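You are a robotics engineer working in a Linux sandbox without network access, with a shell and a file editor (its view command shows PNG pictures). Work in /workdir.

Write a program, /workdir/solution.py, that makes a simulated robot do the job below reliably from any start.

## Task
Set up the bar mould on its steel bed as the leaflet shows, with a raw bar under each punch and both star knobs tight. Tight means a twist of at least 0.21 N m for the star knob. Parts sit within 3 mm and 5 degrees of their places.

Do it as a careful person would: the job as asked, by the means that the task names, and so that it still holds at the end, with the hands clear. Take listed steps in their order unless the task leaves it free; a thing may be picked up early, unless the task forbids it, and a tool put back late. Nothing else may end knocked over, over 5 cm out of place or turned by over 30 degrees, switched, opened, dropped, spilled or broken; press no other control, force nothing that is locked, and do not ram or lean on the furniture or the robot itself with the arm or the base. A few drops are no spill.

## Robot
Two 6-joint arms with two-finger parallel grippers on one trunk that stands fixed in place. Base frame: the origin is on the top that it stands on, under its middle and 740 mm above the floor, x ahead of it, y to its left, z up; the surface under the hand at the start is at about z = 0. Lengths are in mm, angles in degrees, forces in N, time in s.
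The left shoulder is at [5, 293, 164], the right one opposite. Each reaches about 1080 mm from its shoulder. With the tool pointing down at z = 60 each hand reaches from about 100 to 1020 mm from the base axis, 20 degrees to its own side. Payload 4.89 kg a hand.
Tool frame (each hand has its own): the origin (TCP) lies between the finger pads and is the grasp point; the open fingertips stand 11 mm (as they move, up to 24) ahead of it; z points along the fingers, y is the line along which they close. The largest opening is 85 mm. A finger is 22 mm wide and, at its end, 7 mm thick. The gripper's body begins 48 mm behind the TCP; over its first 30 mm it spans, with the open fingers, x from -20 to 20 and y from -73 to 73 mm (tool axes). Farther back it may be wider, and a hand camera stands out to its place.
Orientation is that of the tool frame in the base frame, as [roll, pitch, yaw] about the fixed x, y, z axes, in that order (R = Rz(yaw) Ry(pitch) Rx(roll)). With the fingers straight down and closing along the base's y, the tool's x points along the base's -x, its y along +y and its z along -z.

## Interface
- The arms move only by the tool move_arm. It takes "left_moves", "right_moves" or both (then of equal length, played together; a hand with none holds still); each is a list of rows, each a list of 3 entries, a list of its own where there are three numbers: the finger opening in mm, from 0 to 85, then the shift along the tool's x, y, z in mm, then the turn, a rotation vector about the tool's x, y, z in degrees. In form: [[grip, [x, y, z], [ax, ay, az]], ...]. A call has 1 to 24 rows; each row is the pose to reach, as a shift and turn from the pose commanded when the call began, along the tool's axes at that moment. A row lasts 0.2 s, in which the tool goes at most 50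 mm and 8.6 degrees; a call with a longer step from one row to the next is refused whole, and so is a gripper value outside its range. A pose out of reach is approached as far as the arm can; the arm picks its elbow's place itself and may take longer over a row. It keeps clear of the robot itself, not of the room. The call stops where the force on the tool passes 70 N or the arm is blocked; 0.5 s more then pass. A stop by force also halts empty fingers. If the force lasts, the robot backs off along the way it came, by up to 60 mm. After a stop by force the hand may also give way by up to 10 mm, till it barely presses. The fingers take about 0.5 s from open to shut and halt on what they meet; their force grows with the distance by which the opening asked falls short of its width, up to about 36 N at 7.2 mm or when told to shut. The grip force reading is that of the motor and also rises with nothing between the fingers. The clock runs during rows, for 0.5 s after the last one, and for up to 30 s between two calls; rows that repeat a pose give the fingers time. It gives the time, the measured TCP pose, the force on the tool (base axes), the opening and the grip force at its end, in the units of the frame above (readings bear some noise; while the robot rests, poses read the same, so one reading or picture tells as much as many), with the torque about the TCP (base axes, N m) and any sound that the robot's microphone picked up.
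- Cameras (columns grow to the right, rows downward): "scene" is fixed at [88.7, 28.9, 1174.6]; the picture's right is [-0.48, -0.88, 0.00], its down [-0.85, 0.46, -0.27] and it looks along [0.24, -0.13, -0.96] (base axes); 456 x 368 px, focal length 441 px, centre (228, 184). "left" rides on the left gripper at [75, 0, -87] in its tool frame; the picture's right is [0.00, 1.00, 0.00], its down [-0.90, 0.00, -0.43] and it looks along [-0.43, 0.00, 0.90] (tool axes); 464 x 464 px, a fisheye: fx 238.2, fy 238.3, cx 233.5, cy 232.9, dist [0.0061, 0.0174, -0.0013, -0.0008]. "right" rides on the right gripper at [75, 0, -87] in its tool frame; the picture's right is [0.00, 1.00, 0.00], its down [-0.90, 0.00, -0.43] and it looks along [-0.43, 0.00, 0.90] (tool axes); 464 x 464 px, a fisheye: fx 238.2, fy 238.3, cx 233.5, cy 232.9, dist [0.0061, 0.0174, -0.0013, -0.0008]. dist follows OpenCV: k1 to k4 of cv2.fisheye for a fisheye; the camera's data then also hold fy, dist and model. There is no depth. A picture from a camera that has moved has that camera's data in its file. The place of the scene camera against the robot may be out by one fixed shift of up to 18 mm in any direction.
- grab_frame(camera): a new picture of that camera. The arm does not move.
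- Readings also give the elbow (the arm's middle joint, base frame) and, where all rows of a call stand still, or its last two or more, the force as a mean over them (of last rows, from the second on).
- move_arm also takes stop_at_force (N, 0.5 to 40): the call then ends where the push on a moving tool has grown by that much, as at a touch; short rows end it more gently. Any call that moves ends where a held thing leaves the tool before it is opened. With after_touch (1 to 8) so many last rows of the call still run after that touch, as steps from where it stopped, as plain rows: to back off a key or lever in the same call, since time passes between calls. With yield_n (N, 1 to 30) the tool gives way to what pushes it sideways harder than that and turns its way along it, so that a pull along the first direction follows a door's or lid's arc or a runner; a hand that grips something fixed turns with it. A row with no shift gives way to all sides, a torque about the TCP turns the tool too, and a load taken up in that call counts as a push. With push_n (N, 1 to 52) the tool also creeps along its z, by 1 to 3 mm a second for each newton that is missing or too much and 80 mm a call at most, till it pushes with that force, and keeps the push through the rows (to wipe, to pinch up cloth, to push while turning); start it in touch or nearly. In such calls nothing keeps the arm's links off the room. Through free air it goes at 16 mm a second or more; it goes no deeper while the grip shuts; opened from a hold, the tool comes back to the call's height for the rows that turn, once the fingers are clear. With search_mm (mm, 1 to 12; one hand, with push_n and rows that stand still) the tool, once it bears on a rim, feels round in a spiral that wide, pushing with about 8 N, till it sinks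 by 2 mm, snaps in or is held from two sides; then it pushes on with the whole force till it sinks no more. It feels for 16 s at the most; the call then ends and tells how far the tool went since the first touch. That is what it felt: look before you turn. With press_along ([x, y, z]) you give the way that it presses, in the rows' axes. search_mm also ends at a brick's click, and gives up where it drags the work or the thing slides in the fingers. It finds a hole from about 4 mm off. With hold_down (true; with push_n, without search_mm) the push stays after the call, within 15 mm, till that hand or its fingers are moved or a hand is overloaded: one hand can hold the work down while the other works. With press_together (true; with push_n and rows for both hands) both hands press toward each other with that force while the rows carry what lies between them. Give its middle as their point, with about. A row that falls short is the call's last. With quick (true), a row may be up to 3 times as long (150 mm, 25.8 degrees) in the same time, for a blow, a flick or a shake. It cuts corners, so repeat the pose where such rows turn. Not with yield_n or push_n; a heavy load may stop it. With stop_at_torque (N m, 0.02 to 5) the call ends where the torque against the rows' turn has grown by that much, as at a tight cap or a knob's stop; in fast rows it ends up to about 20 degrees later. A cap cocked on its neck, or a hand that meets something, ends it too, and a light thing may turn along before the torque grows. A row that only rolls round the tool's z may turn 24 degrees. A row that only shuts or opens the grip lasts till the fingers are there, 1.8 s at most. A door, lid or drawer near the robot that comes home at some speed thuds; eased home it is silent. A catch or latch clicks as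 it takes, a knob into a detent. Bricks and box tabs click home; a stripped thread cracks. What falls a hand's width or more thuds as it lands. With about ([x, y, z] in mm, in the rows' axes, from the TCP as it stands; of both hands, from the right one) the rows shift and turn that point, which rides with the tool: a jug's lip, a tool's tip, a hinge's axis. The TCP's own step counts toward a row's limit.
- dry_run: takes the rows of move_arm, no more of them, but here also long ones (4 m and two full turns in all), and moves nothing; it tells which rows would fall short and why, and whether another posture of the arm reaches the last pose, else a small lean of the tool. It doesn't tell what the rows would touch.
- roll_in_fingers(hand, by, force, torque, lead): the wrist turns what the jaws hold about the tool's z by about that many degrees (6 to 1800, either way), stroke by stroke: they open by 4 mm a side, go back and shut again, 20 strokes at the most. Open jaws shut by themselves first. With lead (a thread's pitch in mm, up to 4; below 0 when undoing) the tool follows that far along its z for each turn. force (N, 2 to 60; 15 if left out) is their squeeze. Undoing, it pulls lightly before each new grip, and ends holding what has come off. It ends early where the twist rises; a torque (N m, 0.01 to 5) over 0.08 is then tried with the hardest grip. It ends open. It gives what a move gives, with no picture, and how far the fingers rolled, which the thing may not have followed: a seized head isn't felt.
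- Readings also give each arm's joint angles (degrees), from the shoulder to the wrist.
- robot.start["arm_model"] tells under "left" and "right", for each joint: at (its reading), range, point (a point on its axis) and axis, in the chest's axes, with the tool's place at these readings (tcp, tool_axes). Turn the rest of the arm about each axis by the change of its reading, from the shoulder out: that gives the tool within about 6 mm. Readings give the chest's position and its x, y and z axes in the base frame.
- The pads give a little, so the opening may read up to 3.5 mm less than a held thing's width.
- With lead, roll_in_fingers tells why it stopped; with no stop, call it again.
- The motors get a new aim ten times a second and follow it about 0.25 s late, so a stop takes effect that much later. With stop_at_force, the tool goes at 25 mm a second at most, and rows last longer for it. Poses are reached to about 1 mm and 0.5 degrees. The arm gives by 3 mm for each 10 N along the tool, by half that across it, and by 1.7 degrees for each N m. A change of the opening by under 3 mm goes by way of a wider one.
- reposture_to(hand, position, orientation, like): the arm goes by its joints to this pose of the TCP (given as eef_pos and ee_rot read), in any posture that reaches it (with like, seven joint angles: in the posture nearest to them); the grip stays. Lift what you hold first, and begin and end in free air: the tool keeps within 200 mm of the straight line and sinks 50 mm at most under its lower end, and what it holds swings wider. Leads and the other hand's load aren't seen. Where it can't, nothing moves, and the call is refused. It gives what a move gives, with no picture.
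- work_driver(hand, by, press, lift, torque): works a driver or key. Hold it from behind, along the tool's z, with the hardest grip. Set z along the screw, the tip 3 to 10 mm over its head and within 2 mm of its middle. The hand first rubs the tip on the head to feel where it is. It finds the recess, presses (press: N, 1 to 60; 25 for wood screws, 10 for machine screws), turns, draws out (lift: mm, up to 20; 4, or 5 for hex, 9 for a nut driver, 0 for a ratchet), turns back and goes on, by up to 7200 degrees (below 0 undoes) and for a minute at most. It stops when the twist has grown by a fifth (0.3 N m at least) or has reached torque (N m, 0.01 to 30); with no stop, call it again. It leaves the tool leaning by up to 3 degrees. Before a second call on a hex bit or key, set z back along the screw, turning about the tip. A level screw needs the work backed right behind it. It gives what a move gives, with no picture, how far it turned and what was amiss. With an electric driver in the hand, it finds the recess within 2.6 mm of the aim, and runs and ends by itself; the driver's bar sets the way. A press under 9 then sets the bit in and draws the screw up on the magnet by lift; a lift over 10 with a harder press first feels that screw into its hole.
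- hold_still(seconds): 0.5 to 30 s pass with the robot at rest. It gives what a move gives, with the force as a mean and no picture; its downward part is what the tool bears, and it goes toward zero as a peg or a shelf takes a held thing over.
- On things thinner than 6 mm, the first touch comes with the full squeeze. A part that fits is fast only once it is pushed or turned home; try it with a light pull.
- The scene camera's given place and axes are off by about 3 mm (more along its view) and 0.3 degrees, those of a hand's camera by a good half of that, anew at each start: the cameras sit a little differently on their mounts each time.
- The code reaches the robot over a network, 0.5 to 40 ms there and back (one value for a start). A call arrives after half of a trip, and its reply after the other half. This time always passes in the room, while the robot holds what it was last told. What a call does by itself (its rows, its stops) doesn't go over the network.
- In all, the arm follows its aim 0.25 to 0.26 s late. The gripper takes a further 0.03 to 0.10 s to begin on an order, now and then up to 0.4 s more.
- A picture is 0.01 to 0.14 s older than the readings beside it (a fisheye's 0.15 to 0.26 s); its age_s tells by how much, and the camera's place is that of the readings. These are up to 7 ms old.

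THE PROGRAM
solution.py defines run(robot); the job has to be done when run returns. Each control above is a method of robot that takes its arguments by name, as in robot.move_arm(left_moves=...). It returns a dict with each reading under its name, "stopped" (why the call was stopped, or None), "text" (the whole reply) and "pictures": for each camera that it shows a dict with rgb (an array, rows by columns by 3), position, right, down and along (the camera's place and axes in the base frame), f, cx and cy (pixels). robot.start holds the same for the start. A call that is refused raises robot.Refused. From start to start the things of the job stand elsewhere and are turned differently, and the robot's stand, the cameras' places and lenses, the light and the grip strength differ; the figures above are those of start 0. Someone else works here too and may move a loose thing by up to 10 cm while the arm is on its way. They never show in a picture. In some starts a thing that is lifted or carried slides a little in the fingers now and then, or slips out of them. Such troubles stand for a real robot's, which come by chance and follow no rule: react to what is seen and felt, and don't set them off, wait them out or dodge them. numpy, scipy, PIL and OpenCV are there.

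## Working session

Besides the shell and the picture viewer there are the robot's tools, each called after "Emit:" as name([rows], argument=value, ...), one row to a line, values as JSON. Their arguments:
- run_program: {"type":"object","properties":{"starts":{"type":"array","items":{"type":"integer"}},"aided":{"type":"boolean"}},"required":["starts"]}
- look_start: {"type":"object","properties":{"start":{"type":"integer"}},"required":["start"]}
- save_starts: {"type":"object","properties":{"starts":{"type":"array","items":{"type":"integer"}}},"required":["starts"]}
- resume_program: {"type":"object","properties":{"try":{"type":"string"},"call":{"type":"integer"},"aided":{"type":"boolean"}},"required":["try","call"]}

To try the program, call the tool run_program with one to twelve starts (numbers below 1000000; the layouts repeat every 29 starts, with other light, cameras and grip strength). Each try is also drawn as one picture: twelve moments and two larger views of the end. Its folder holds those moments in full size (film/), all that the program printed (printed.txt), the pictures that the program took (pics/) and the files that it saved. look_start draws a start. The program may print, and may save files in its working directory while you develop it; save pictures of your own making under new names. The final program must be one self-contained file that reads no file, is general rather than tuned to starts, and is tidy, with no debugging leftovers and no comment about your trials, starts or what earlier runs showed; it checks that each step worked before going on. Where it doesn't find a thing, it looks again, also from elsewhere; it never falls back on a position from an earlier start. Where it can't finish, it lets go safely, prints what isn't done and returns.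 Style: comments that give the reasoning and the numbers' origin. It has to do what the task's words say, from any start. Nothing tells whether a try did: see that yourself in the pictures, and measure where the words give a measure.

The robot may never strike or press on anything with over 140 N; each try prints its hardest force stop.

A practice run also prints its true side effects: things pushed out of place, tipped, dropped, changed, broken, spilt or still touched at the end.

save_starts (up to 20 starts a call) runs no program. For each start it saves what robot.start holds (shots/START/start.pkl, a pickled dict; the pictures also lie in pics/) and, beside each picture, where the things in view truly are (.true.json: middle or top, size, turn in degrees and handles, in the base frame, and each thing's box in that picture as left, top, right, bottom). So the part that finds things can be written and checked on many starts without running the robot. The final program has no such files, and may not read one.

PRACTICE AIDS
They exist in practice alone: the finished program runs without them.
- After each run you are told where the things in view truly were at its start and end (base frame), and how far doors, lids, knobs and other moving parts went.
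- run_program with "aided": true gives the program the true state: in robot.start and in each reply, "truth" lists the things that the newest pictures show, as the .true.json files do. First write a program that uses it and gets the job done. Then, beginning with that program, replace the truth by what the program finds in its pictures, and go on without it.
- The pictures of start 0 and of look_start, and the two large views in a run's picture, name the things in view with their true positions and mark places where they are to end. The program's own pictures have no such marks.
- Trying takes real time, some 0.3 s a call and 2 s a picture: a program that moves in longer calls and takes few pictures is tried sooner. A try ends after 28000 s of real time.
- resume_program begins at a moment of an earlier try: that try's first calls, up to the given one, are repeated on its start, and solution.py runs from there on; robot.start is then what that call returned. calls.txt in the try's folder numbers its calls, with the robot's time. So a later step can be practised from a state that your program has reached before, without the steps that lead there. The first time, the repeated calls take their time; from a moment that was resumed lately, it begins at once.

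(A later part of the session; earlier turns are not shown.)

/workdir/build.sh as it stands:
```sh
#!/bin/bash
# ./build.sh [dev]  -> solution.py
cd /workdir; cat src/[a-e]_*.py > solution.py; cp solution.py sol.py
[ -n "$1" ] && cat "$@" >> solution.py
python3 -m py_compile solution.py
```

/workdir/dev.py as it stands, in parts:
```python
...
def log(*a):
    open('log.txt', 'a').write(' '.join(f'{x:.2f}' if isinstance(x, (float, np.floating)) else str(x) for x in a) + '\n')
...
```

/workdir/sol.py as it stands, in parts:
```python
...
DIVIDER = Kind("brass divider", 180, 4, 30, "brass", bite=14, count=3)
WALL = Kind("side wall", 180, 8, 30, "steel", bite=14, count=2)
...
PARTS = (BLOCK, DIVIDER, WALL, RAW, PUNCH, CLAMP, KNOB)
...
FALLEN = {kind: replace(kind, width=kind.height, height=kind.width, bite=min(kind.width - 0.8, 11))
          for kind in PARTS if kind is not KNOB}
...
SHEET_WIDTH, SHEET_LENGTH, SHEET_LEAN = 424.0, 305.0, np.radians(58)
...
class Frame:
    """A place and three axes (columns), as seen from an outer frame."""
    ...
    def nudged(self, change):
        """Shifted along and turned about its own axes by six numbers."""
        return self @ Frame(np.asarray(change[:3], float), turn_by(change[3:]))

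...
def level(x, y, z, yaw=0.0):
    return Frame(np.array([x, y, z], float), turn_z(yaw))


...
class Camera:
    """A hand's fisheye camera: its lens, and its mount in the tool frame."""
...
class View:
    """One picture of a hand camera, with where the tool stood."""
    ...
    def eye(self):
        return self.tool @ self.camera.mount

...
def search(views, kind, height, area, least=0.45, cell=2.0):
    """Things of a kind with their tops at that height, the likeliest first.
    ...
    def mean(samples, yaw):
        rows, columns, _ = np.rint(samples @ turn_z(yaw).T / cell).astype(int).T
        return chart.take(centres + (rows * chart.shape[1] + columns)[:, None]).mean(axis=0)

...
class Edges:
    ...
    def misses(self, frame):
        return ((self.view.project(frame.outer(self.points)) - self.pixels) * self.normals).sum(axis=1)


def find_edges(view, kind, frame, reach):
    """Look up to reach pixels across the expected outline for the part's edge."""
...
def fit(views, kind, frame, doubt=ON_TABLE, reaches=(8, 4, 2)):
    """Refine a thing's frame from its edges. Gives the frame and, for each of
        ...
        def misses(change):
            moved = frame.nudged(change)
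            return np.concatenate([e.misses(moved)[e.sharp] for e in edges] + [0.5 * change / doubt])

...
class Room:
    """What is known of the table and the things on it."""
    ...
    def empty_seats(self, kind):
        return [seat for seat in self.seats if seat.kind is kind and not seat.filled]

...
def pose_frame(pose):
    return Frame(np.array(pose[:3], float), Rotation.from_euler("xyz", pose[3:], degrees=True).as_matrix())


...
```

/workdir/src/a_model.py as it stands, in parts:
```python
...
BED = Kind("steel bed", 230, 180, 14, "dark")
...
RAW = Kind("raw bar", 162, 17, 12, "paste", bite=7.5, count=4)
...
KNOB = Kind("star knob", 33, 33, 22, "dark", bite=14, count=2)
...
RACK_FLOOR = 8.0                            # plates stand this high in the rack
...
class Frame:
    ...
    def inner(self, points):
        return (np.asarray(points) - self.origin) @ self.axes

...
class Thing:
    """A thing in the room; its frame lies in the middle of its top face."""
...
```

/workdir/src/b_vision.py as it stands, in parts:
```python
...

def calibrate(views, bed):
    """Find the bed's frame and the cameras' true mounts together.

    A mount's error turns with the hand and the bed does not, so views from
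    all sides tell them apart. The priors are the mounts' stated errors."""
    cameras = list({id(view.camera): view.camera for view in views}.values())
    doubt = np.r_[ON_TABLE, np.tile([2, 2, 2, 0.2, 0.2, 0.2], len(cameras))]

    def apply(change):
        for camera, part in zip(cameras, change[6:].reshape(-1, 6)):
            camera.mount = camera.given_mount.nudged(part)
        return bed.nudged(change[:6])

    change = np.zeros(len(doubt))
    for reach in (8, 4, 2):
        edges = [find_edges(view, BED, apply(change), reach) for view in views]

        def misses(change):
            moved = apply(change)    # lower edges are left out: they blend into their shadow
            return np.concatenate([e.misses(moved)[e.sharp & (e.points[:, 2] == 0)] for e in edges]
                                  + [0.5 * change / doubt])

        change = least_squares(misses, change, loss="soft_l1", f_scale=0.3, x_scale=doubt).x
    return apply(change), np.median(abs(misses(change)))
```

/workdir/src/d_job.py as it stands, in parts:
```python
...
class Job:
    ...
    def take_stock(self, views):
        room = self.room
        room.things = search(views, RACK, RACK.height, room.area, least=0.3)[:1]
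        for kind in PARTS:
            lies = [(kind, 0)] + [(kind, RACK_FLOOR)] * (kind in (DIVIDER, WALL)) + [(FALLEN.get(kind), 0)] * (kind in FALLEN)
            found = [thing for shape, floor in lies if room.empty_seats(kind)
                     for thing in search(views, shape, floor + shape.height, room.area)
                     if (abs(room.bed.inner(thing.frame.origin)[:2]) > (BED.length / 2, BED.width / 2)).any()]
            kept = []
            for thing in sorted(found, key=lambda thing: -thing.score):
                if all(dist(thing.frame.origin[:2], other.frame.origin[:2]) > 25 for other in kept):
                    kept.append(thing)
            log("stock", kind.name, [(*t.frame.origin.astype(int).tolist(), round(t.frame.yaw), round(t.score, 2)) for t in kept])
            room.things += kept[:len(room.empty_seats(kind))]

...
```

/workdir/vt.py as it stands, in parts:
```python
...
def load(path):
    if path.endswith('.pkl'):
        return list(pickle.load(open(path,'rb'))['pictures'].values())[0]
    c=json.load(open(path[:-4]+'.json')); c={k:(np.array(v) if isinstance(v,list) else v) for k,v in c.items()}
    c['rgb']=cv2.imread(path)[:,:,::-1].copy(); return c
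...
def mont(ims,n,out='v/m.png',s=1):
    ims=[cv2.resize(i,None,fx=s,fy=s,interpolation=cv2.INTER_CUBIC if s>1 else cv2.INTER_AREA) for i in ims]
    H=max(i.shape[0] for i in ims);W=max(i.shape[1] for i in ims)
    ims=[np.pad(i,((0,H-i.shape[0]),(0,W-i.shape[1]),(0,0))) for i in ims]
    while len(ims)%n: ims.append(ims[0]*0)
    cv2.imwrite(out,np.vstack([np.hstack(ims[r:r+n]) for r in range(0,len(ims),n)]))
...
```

Emit:
run_program(starts=[0])

```text
start 0: the program ran to its end; ended at 251 s after 159 calls; force stops 0; side effects: none; picture: runs/018_start0/film.png
truly, at the start (base frame, mm): steel mould bed middle [419.0, -41.0, 41.0], turned -88.0 degrees; slotted end block middle [113.0, 47.0, 15.0], turned 30.0 degrees; slotted end block middle [225.0, 243.0, 15.0], turned -15.0 degrees; brass divider middle [384.0, 241.0, 23.0], turned -94.0 degrees; brass divider middle [422.0, 238.0, 23.0], turned -94.0 degrees; brass divider middle [460.0, 236.0, 23.0], turned -94.0 degrees; thick side wall middle [498.0, 233.0, 23.0], turned -94.0 degrees; thick side wall middle [536.0, 231.0, 23.0], turned -94.0 degrees; raw paste bar middle [142.0, -272.0, 6.0], turned -31.0 degrees; wooden punch middle [402.0, -298.0, 16.0], turned -89.0 degrees; raw paste bar middle [253.0, -312.0, 6.0], turned 88.0 degrees; wooden punch middle [436.0, -284.0, 16.0], turned -90.0 degrees; raw paste bar middle [310.0, -279.0, 6.0], turned 87.0 degrees; wooden punch middle [505.0, -259.0, 16.0], turned -97.0 degrees; raw paste bar middle [357.0, -258.0, 6.0], turned 91.0 degrees; wooden punch middle [674.0, -352.0, 16.0], turned 42.0 degrees
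truly, at the end (base frame, mm): steel mould bed middle [419.0, -41.0, 41.0], turned -88.0 degrees; slotted end block middle [113.0, 47.0, 15.0], turned 30.0 degrees; slotted end block middle [225.0, 243.0, 15.0], turned -15.0 degrees; brass divider middle [384.0, 241.0, 23.0], turned -94.0 degrees; brass divider middle [422.0, 238.0, 23.0], turned -94.0 degrees; brass divider middle [460.0, 236.0, 23.0], turned -94.0 degrees; thick side wall middle [498.0, 233.0, 23.0], turned -94.0 degrees; thick side wall middle [536.0, 231.0, 23.0], turned -94.0 degrees; raw paste bar middle [142.0, -272.0, 6.0], turned -31.0 degrees; wooden punch middle [402.0, -298.0, 16.0], turned -89.0 degrees; raw paste bar middle [253.0, -312.0, 6.0], turned 88.0 degrees; wooden punch middle [436.0, -284.0, 16.0], turned -90.0 degrees; raw paste bar middle [310.0, -279.0, 6.0], turned 87.0 degrees; wooden punch middle [505.0, -259.0, 16.0], turned -97.0 degrees; raw paste bar middle [357.0, -258.0, 6.0], turned 91.0 degrees; wooden punch middle [674.0, -352.0, 16.0], turned 42.0 degrees
```

```bash
cd /workdir; tail -n +9 $(ls -d runs/* | tail -1)/log.txt | grep -E "SEAT|miss|insert|SEARCH|roll|!!|SETB|probe|shows|MOVED|no way" | cut -c1-230 | sed 's/  */ /g' | awk '/SEAT/{printf "\n"} {printf "%s;", $0}'
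```

```text
SEAT end block [95.5 0. 30. ];SETBACK the end block is not where it was seen;
SEAT end block [95.5 0. 30. ];SETBACK the end block is not where it was seen;
SEAT end block [95.5 0. 30. ];SETBACK the end block is not where it was seen;
SEAT end block [95.5 0. 30. ];SETBACK the end block is not where it was seen;
```

```bash
cd /workdir && head -20 runs/018_start0/log.txt | cut -c1-250
```

```text
<0><1><2><3><4><5><6><7><8><9><10><11><12><13><14><15>bed [419.24 -40.86  14.  ] 92.18 0.13 sheet [564. -52.   0.]
stock end block [(226, 240, 30, 74, 0.76), (116, 48, 24, 122, 0.66)]
stock brass divider [(422, 238, 30, 86, 0.82), (384, 240, 38, 86, 0.81), (460, 234, 38, 86, 0.79)]
stock side wall [(498, 232, 38, 86, 0.84), (536, 230, 38, 86, 0.83)]
stock raw bar [(256, -308, 17, 88, 0.86), (312, -276, 17, 88, 0.81), (146, -272, 12, 150, 0.78), (358, -254, 17, 92, 0.78)]
stock punch [(674, -352, 32, 42, 0.88), (436, -284, 32, 90, 0.81), (504, -260, 32, 82, 0.8), (402, -298, 32, 90, 0.79)]
stock clamp bar [(252, -102, 14, 92, 0.89)]
stock star knob [(190, -70, 22, 0, 0.83), (310, 130, 22, 0, 0.82)]
SEAT end block [95.5  0.  30. ]
<16>  sight end block [110.46  45.27  24.  ] 120.67 [0.4 0.  0.  1. ] moved [0.62 6.14 0.  ] 0.97
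SETBACK the end block is not where it was seen
<17><18><19><20><21><22><23><24>stock end block [(226, 240, 30, 74, 0.76), (116, 46, 24, 122, 0.67)]
stock brass divider [(422, 236, 38, 86, 0.83), (384, 240, 30, 86, 0.81), (460, 234, 38, 86, 0.77)]
stock side wall [(498, 232, 38, 86, 0.87), (536, 230, 38, 86, 0.84)]
stock raw bar [(254, -308, 17, 88, 0.87), (312, -276, 17, 88, 0.81), (142, -270, 12, 150, 0.8), (358, -254, 17, 92, 0.79)]
stock punch [(674, -352, 32, 42, 0.87), (436, -284, 32, 90, 0.82), (402, -298, 32, 90, 0.81), (504, -260, 32, 82, 0.8)]
stock clamp bar [(252, -102, 14, 92, 0.9)]
stock star knob [(310, 130, 22, 0, 0.84), (192, -72, 22, 0, 0.84)]
SEAT end block [95.5  0.  30. ]
<25>  sight end block [110.57  45.4   24.  ] 120.87 [0.3 0.  0.2 1. ] moved [2.37 4.93 0.  ] 0.97
```

```bash
cd /workdir && cat > off.py <<'E'
from sol import *
import sol, pickle, glob, json, time
np.set_printoptions(precision=2, suppress=True, linewidth=250)
sol.log=print
def loadrun(run):
    run=glob.glob(f'runs/{run}*')[0]
    ms=[];f=open(run+'/views.pkl','rb')
    while True:
        try: ms.append(pickle.load(f))
        except EOFError: break
    fs=sorted((f for f in glob.glob(run+'/pics/*.png') if '/000_' not in f and 'scene' not in f),key=lambda f:int(f.split('/')[-1].split('_')[0]))
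    room=Room(); cams={}; V=[]
    if ms[-1]['sheet'] is not None: room.sheet=level(*ms[-1]['sheet'],-90).nudged([0,0,0,np.degrees(SHEET_LEAN),0,0])
    if ms[-1]['bed'] is not None: room.bed=level(*ms[-1]['bed'])
    for m,f in zip(ms,fs):
        assert m['h'] in f,(m,f)
        rgb=cv2.imread(f)[:,:,::-1].copy(); tool=pose_frame(m['pose'])
        if m['h'] not in cams:
            c=json.load(open(f[:-4]+'.json')); c['rgb']=rgb; cams[m['h']]=Camera(c,tool)
        cams[m['h']].mount=Frame(*m['mount'])
        v=View(rgb,cams[m['h']],tool,min(m['width'],85),m['spheres'],room); v.file=f; V.append(v)
    return room,V
def show(V,idx,n=4,s=1):
    import vt; vt.mont([cv2.imread(V[i].file) for i in idx],n,s=s)
E
cat > t4.py <<'E'
from off import *
import sys
room,V=loadrun(sys.argv[1]); views=V[:8]
def quality(views,kind,frame):
    E=[find_edges(v,kind,frame,3) for v in views]
    q=np.concatenate([e.sharp*np.exp(-e.misses(frame)**2/(2*.5**2)) for e in E]); s=np.concatenate([e.sides for e in E])
    return q.mean()
for kind in PARTS:
    t0=time.time()
    for t in search(views,kind,kind.height+(4 if kind in(WALL,DIVIDER) else 0),room.area,0.35):
        out=[]
        near=sorted(views,key=lambda v:dist(v.eye.origin,t.frame.origin))[:5]
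        for shape,floor in [(kind,0)]+[(kind,8)]*(kind in(WALL,DIVIDER))+[(FALLEN.get(kind),0)]*(kind in FALLEN):
            f,g=fit(near,shape,level(*t.frame.origin[:2],shape.height+floor,t.frame.yaw),reaches=(5,2))
            out.append((round(float(quality(near,shape,f)),2),*f.origin.round().astype(int).tolist()))
        print(kind.name,round(t.score,2),out)
    print(time.time()-t0)
E
python3 t4.py 018
```

```text
end block 0.76 [(0.29, 223, 244, 30), (0.12, 223, 246, 24)]
end block 0.65 [(0.55, 110, 45, 30), (0.13, 110, 45, 24)]
1.0118770599365234
brass divider 0.85 [(0.26, 422, 239, 30), (0.41, 422, 238, 38), (0.11, 420, 241, 4)]
brass divider 0.84 [(0.39, 384, 242, 35), (0.46, 384, 242, 38), (0.12, 386, 243, 4)]
brass divider 0.78 [(0.35, 462, 237, 30), (0.56, 461, 236, 38), (0.07, 456, 238, 4)]
0.8367166519165039
side wall 0.8 [(0.5, 500, 233, 30), (0.79, 498, 232, 38), (0.05, 500, 235, 8)]
side wall 0.79 [(0.57, 538, 231, 30), (0.83, 536, 230, 38), (0.13, 535, 233, 8)]
1.8038458824157715
raw bar 0.78 [(0.27, 142, -273, 12), (0.42, 142, -272, 17)]
raw bar 0.78 [(0.4, 357, -259, 12), (0.59, 357, -260, 17)]
raw bar 0.76 [(0.35, 310, -280, 12), (0.58, 310, -281, 17)]
raw bar 0.73 [(0.42, 253, -314, 12), (0.56, 253, -315, 17)]
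0.7756016254425049
punch 0.88 [(0.51, 675, -353, 32), (0.28, 679, -358, 18)]
punch 0.82 [(0.76, 436, -285, 32), (0.08, 437, -286, 18)]
punch 0.8 [(0.69, 402, -298, 32), (0.12, 403, -300, 18)]
punch 0.79 [(0.74, 505, -260, 32), (0.25, 511, -262, 18)]
0.8828022480010986
clamp bar 0.88 [(0.62, 251, -103, 14), (0.36, 251, -105, 28)]
0.366574764251709
star knob 0.83 [(0.87, 190, -72, 22)]
star knob 0.83 [(0.82, 310, 129, 22)]
star knob 0.41 [(0.29, 349, -142, 22)]
star knob 0.39 [(0.25, 488, 61, 22)]
star knob 0.39 [(0.23, 341, 56, 22)]
star knob 0.38 [(0.41, 82, -349, 22)]
0.5695359706878662
```

```bash
cd /workdir && python3 - <<'E'
s=open('src/b_vision.py').read()
s=s.replace('''def calibrate(views, bed):''','''def agreement(views, kind, frame):
    """How closely the views' edges lie on a thing's outline, from 0 to 1."""
    edges = [find_edges(view, kind, frame, 3) for view in views]
    hits = np.concatenate([e.sharp * np.exp(-2 * e.misses(frame) ** 2) for e in edges])
    return hits.sum() / (len(hits) + 5)


def lies(kind):
    """The ways a loose part can rest: its shape, and the height of its top.
    A raw bar is too round to tell by eye; the fingers will tell."""
    ways = [(kind, kind.height)]
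    if kind in (DIVIDER, WALL):
        ways.append((kind, kind.height + RACK_FLOOR))
    if kind not in (RAW, KNOB):
        ways.append((FALLEN[kind], kind.width))
    return ways


def find_parts(views, kind, area):
    """The parts of a kind that rest on the table or in the rack, the likeliest first."""
    hints = [hint for shape, top in lies(kind) for hint in search(views, shape, top, area, least=0.4)]
    found = []
    for hint in sorted(hints, key=lambda hint: -hint.score):
        x, y, _ = hint.frame.origin
        if all(dist((x, y), thing.frame.origin[:2]) > 25 for thing in found):
            near = sorted(views, key=lambda view: dist(view.eye.origin, hint.frame.origin))[:5]
            things = [Thing(shape, fit(near, shape, level(x, y, top, hint.frame.yaw), reaches=(5, 2))[0])
                      for shape, top in lies(kind)]
            for thing in things:
                thing.score = (hint.score + agreement(near, thing.kind, thing.frame)) / 2
            found.append(max(things, key=lambda thing: thing.score))
    return sorted(found, key=lambda thing: -thing.score)


def calibrate(views, bed):''')
open('src/b_vision.py','w').write(s)
s=open('src/d_job.py').read()
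old=s[s.index("            lies = [(kind, 0)]"):s.index('            log("stock"')]
s=s.replace(old,'''            if not room.empty_seats(kind):
                continue
            kept = [thing for thing in find_parts(views, kind, room.area)
                    if (abs(room.bed.inner(thing.frame.origin)[:2]) > (BED.length / 2, BED.width / 2)).any()]
''')
open('src/d_job.py','w').write(s)
E
cat > lg.sh <<'E'
#!/bin/bash
# compact log of a run
R=$(ls -d /workdir/runs/$1* | tail -1)
grep -E "SEAT|miss|insert|SEARCH|roll|!!|SETB|probe|shows|MOVED|no way|put down" $R/log.txt | cut -c1-230 | sed 's/  */ /g' | awk '/SEAT/{printf "\n"} {printf "%s;", $0}'
E
chmod +x lg.sh; ./build.sh dev.py
```

```text
(no output)
```

Emit:
run_program(starts=[0])

```text
start 0: the program ran to its end; ended at 867 s after 605 calls; force stops 0; side effects: none; picture: runs/019_start0/film.png
truly, at the start (base frame, mm): steel mould bed middle [419.0, -41.0, 41.0], turned -88.0 degrees; slotted end block middle [113.0, 47.0, 15.0], turned 30.0 degrees; slotted end block middle [225.0, 243.0, 15.0], turned -15.0 degrees; brass divider middle [384.0, 241.0, 23.0], turned -94.0 degrees; brass divider middle [422.0, 238.0, 23.0], turned -94.0 degrees; brass divider middle [460.0, 236.0, 23.0], turned -94.0 degrees; thick side wall middle [498.0, 233.0, 23.0], turned -94.0 degrees; thick side wall middle [536.0, 231.0, 23.0], turned -94.0 degrees; raw paste bar middle [142.0, -272.0, 6.0], turned -31.0 degrees; wooden punch middle [402.0, -298.0, 16.0], turned -89.0 degrees; raw paste bar middle [253.0, -312.0, 6.0], turned 88.0 degrees; wooden punch middle [436.0, -284.0, 16.0], turned -90.0 degrees; raw paste bar middle [310.0, -279.0, 6.0], turned 87.0 degrees; wooden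 punch middle [505.0, -259.0, 16.0], turned -97.0 degrees; raw paste bar middle [357.0, -258.0, 6.0], turned 91.0 degrees; wooden punch middle [674.0, -352.0, 16.0], turned 42.0 degrees
truly, at the end (base frame, mm): steel mould bed middle [418.0, -40.0, 41.0], turned -88.0 degrees; slotted end block middle [420.0, -135.0, 29.0], turned -88.0 degrees; slotted end block middle [415.0, 55.0, 29.0], turned 92.0 degrees; brass divider middle [418.0, -41.0, 29.0], turned -88.0 degrees; brass divider middle [440.0, -39.0, 29.0], turned -88.0 degrees; brass divider middle [396.0, -42.0, 29.0], turned -88.0 degrees; thick side wall middle [465.0, -40.0, 29.0], turned -88.0 degrees; thick side wall middle [371.0, -42.0, 29.0], turned -88.0 degrees; raw paste bar middle [452.0, -37.0, 20.0], turned -88.0 degrees; wooden punch middle [402.0, -298.0, 16.0], turned -89.0 degrees; raw paste bar middle [407.0, -39.0, 32.0], turned 92.0 degrees; wooden punch middle [436.0, -284.0, 16.0], turned -90.0 degrees; raw paste bar middle [430.0, -42.0, 20.0], turned 92.0 degrees; wooden punch middle [505.0, -259.0, 16.0], turned -97.0 degrees; wooden punch middle [674.0, -352.0, 16.0], turned 42.0 degrees; red clamp bar middle [252.0, -102.0, 7.0], turned 2.0 degrees
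```

```bash
cd /workdir; ./lg.sh
```

```text
SEAT end block [95.5 0. 30. ]; end miss 0.60 24.00; insert [-0.43 -0.23 0.39 -0.13 -0.08 -0.09] [ 0.5 -1.7 -2.1] [-0.01 0.03 -0.03] True;<19> shows 0.97;
SEAT end block [-95.5 0. 30. ];SETBACK the end block is not where it was seen;
SEAT end block [-95.5 0. 30. ]; end miss 0.87 23.70; insert [ 0.01 0.24 4.27 0.27 -0.48 0.11] [ 0.6 0. -2.5] [-0.01 0.02 0.01] True; !! 213.10 ['the left tool went since the first touch: [-2.0, 1.4, -0.6]']; SEARCH [-2.29 1.24 0.67 -0.03 -0.88 -1.89] [-1.3 1.2 -2.3] [0.03 0.01 0.08] stopped in row 6 (left hand): it sank and bears again, or is held from two sides; the comm;<33> shows 0.97;
SEAT brass divider [ 0. 0. 30.]; end miss 0.42 3.90; insert [-0.9 -0.37 0.29 0.02 0.03 0.01] [-1.8 -0.7 -2.2] [-0.01 0.03 -0.05] True;<37> shows 0.96;
SEAT brass divider [ 0. -23. 30.]; end miss 0.40 3.90; insert [-0.85 -0.85 0.62 0.02 0.03 -0.29] [-0.9 0.2 -1.4] [ 0.17 0.04 -0.12] True;<41> shows 0.94;
SEAT brass divider [ 0. 23. 30.]; end miss 0.68 4.40; insert [-0.4 -0.4 0.45 -0.08 0.13 -0.09] [ 0.2 -0.7 -1.8] [-0.02 0. -0.07] True;<45> shows 0.97;
SEAT side wall [ 0. -48. 30.];SETBACK the side wall slipped out of the fingers;
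SEAT side wall [ 0. -48. 30.];SETBACK the side wall slipped out of the fingers;
SEAT side wall [ 0. -48. 30.]; end miss 2.46 8.10; insert [-0.62 -0.42 28.13 0.12 0.23 -0.49] [-0.6 0. 0.5] [-0.01 0.04 0.05] True; !! 440.20 ['the left tool went since the first touch: [-1.4, 1.0, -0.1]']; SEARCH [-2.62 0.68 0.13 -0.68 -0.07 -1.49] [1. 1.5 0.2] [0.01 0.03 0.17] stopped in row 6 (left hand): it sank and bears again, or is held from two sides; the comm;<69> shows 0.97;
SEAT side wall [ 0. 48. 30.]; end miss 1.81 8.20; insert [-0.59 -0.28 0.09 0.02 0.03 -0.19] [ 0.4 -0.6 0.6] [-0.11 -0.02 0.02] True;<73> shows 0.97;
SEAT raw bar [ 0. -11.5 12. ]; BED MOVED?; end miss 0.69 16.70; insert [-0.23 -0.25 27.83 -0.02 -0.13 0.11] [-1.2 -0.4 1.6] [-0.1 0.03 -0.11] False; probe [ 1.32 -0.16];<77> shows 0.92;
SEAT raw bar [ 0. 11.5 12. ]; BED MOVED?; end miss 0.67 16.70; insert [ 0.04 -0.58 26.4 0.18 -0.23 -0.29] [-0.2 -0.1 1.8] [-0.17 -0.02 0.02] False; probe [11.89 0.31];SETBACK the raw bar did not sink into its channel;
SEAT raw bar [ 0. 11.5 12. ];SETBACK the raw bar is not where it was seen;
SEAT raw bar [ 0. 11.5 12. ];SETBACK the raw bar is not where it was seen;
SEAT raw bar [ 0. 11.5 12. ]; BED MOVED?; end miss 0.41 16.70; insert [-0.05 0.32 25.95 -0.12 -0.33 -0.19] [-0.8 0.1 1.4] [-0.13 0. -0.08] False; probe [-0.21 0.21];<110> shows 0.98;
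SEAT raw bar [ 0. -34.5 12. ]; BED MOVED?; end miss 0.17 16.90; insert [ 0.07 -0.27 29.93 0.02 0.03 0.11] [-0.5 0. -0.2] [ 0.02 -0.02 -0.03] True; !! 740.60 ['the left tool went since the first touch: [-4.2, 2.4, -3.8]']; SEARCH [-4.03 1.63 25.73 -0.68 0.23 -0.99] [ 1.1 -0.7 0.8] [-0.04 -0.01 0.02] stopped in row 6 (left hand): it sank and bears again, or is held from two sides; the comm; probe [0.45 0.77];<114> shows 0.92;
SEAT raw bar [ 0. 34.5 12. ];SETBACK no raw bar was found within reach;
SEAT raw bar [ 0. 34.5 12. ];SETBACK no raw bar was found within reach;
SEAT raw bar [ 0. 34.5 12. ];SETBACK no raw bar was found within reach;
SEAT raw bar [ 0. 34.5 12. ];SETBACK no raw bar was found within reach;
```

```bash
cd /workdir && ls -l --time-style=full-iso runs/019_start0/solution.py runs/019_start0/film.png solution.py | cut -c30-; grep -vE "stock (punch|clamp|star|brass)|lined|insert|shows|SEARCH|!!|MOVED" runs/019_start0/log.txt | sed 's/  */ /g' | cut -c1-170 | sed -n '12,30p;48,100p'
```

```text
385 1970-01-01 00:00:00.000000000 +0000 runs/019_start0/film.png
809 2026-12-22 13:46:16.367207763 +0000 runs/019_start0/solution.py
809 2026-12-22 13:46:01.931873783 +0000 solution.py
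SEAT end block [-95.5 0. 30. ]
<20> sight end block [112.65 47.16 30. ] 120.58 [0.75 1. 0.75 1. ] moved [ 0.72 -2.84 -0. ] 0.97
 grip right [60. -0. 4.13] [ 82.13 98.81 34.13 180. -0. 300.58] 36 127.20
 closed 0.00 26.2 [ 0.47 0.09 -0.33 0. 0. 0.22]
<21> held [0. 0. 0.] 0.00 [nan 0. nan 0.]
SETBACK the end block is not where it was seen
<22><23><24><25><26><27><28><29>stock end block [(200, 81, 30, 119, np.float64(0.49))]
stock side wall [(498, 232, 38, 86, np.float64(0.85)), (535, 229, 37, 86, np.float64(0.81))]
stock raw bar [(356, -258, 11, 91, np.float64(0.58)), (252, -314, 11, 88, np.float64(0.57)), (309, -279, 11, 87, np.float64(0.55)), (141, -272, 11, 149, np.float64(0.51))
SEAT end block [-95.5 0. 30. ]
<30> sight end block [202.85 81.33 30. ] 118.78 [1. 1. 1. 1.] moved [-0.91 -1.64 -0. ] 0.97
 grip left [-15. 0. 4.13] [210.07 68.19 34.13 180. -0. 118.78] 36 179.60
 closed 23.70 35.9 [ 0.43 0.51 -0.53 -0. 0.4 0.02]
<31> held [0. 0.12 0. ] -0.22 [ 1. 1. nan 1.]
<32> bed [-0.01 -0.12 -0. ] -0.01 [1. 1. 1. 0.91]
 end miss 0.87 23.70
SEAT brass divider [ 0. 0. 30.]
<34> sight brass divider [384.47 240.54 38.01] 86.03 [1. 1. 1. 1.] moved [-0.78 -0.43 0. ] 0.98
 grip left [-15. 0. 10.39] [383.43 225.57 48.4 180. 0. 86.03] 16 225.90
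 end miss 0.68 4.40
SEAT side wall [ 0. -48. 30.]
<46> sight side wall [497.61 232.31 38. ] 85.71 [1. 1. 1. 0.97] moved [ 0.06 0.59 -0. ] 0.98
 grip left [-30. 0. 10.48] [495.37 202.4 48.48 180. -0. 85.71] 20 310.30
 closed 7.90 35.8 [ 0.23 -0.2 0.62 0.2 -0.1 -0.01]
<47> held [ 0.19 -0.07 -0. ] -0.11 [ 1. 1. nan 1.]
SETBACK the side wall slipped out of the fingers
<48><49><50><51><52><53><54><55>stock side wall [(496, 221, 38, 86, np.float64(0.79)), (535, 229, 37, 86, np.float64(0.78))]
stock raw bar [(357, -258, 11, 91, np.float64(0.58)), (253, -314, 11, 88, np.float64(0.57)), (310, -280, 11, 87, np.float64(0.55)), (141, -272, 11, 149, np.float64(0.53))
SEAT side wall [ 0. -48. 30.]
<56> sight side wall [497.25 222.19 38. ] 85.95 [1. 1. 1. 1.] moved [ 0.26 -0.29 -0. ] 0.98
 grip left [-30. 0. 10.48] [495.13 192.27 48.48 180. -0. 85.95] 20 362.40
 closed 7.90 35.5 [-0.33 -0.47 0.22 0.2 0.1 -0.15]
<57> held [ 0.12 -0.09 -0. ] -0.11 [1. 0.97 nan 0.97]
SETBACK the side wall slipped out of the fingers
<58><59><60><61><62><63><64><65>stock side wall [(535, 229, 37, 86, np.float64(0.73)), (497, 218, 38, 86, np.float64(0.72))]
stock raw bar [(253, -314, 11, 88, np.float64(0.59)), (357, -259, 11, 91, np.float64(0.58)), (310, -280, 11, 88, np.float64(0.57)), (141, -272, 11, 149, np.float64(0.54))
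SEAT side wall [ 0. -48. 30.]
<66> sight side wall [496.8 218.9 38. ] 86.17 [1. 1. 1. 0.95] moved [ 0.18 0.37 -0. ] 0.98
 grip left [-30. 0. 10.48] [494.79 188.97 48.48 180. -0. 86.17] 20 416.90
 closed 8.10 35.9 [ 0.01 -0.27 -0.18 -0.1 0.2 -0.07]
<67> held [ 0.12 -0.15 -0. ] -0.18 [1. 1. nan 0.97]
<68> bed [ 1.1 0.76 -0. ] -0.64 [0.58 0.97 0. 0.94]
 end miss 2.46 8.10
SEAT side wall [ 0. 48. 30.]
<70> sight side wall [535.79 229.9 38. ] 85.86 [1. 1. 1. 0.83] moved [ 0.21 -0.2 -0. ] 0.98
 grip left [-30. 0. 10.48] [533.62 199.98 48.48 180. -0. 85.86] 20 450.50
 closed 8.20 35.7 [ 0.18 0.12 -0.58 -0. 0.1 -0.26]
<71> held [ 0.3 -0.03 -0. ] -0.17 [1. 0.88 nan 1. ]
<72> bed [0.6 0.87 0.01] -0.67 [0.42 0.95 0.2 0.97]
 end miss 1.81 8.20
SEAT raw bar [ 0. -11.5 12. ]
<74> sight raw bar [ 310.16 -278.11 12. ] 87.45 [0.43 0.91 1. 0.96] moved [ 2.28 0.24 -0. ] 0.98
 grip right [15. -0. 16.92] [ 310.83 -263.12 28.92 180. 0. 267.45] 29 485.10
 closed 16.70 17.4 [ 0.57 0.12 0.78 -0.5 -0. -0.35]
<75> held [ 0.87 0.03 -0. ] 0.15 [ nan 0.58 0.86 0.67]
<76> bed [ 1.27 0.94 -0. ] -0.57 [0. 0.97 1. 0.97]
 end miss 0.69 16.70
 probe [ 1.32 -0.16]
SEAT raw bar [ 0. 11.5 12. ]
<78> sight raw bar [ 356.75 -257.05 12. ] 91.10 [0.43 0.93 1. 1. ] moved [ 2.23 0.32 -0. ] 0.98
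 grip right [15. -0. 16.92] [ 356.47 -242.06 28.92 180. 0. 271.1 ] 29 523.30
 closed 16.70 17.3 [-0.47 -0.24 0.98 -0.2 -0. -0.2 ]
<79> held [ 0.78 0.02 -0. ] 0.25 [ nan 0.58 0.86 0.76]
<80> bed [ 1.29 0.79 -0. ] -0.57 [0. 0.98 1. 0.95]
 end miss 0.67 16.70
 probe [11.89 0.31]
SETBACK the raw bar did not sink into its channel
<81><82><83><84><85><86><87><88>stock raw bar [(253, -314, 11, 88, np.float64(0.56)), (141, -272, 11, 149, np.float64(0.52))]
SEAT raw bar [ 0. 11.5 12. ]
<89> sight raw bar [ 253.19 -311.63 12. ] 88.34 [0.43 0.89 0.43 0.96] moved [ 2.64 0.21 -0. ] 0.98
SETBACK the raw bar is not where it was seen
<90><91><92><93><94><95><96><97>stock raw bar [(253, -314, 11, 88, np.float64(0.58)), (141, -273, 11, 149, np.float64(0.51))]
```

```bash
cd /workdir && awk '($2>309 && $2<322)||($2>361&&$2<373)||($2>416&&$2<432)' runs/019_start0/calls.txt | tr '\n' ';'; python3 -c "
from off import *
room,V=loadrun('019')
import vt
vt.mont([cv2.imread(V[i].file)[0:400,130:340] for i in (47,67,68,71,72,78,79,80)],8,s=1.1)"
```

```text
206 310.3 s move_arm;207 310.3 s grab_frame;208 310.9 s dry_run;209 313.1 s move_arm;210 314.0 s move_arm;211 315.5 s move_arm;212 316.8 s move_arm;213 316.8 s grab_frame;214 319.1 s move_arm;215 319.8 s move_arm;216 320.9 s move_arm;217 320.9 s dry_run;240 362.4 s move_arm;241 362.5 s grab_frame;242 363.1 s dry_run;243 365.3 s move_arm;244 366.2 s move_arm;245 367.1 s move_arm;246 368.0 s move_arm;247 369.5 s move_arm;248 370.9 s move_arm;249 370.9 s grab_frame;275 416.9 s move_arm;276 416.9 s grab_frame;277 417.5 s dry_run;278 419.6 s move_arm;279 420.5 s move_arm;280 422.1 s move_arm;281 423.4 s move_arm;282 423.4 s grab_frame;283 425.7 s move_arm;284 425.8 s dry_run;285 427.9 s move_arm;286 429.5 s move_arm;287 429.5 s grab_frame;288 430.8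 s move_arm;
```

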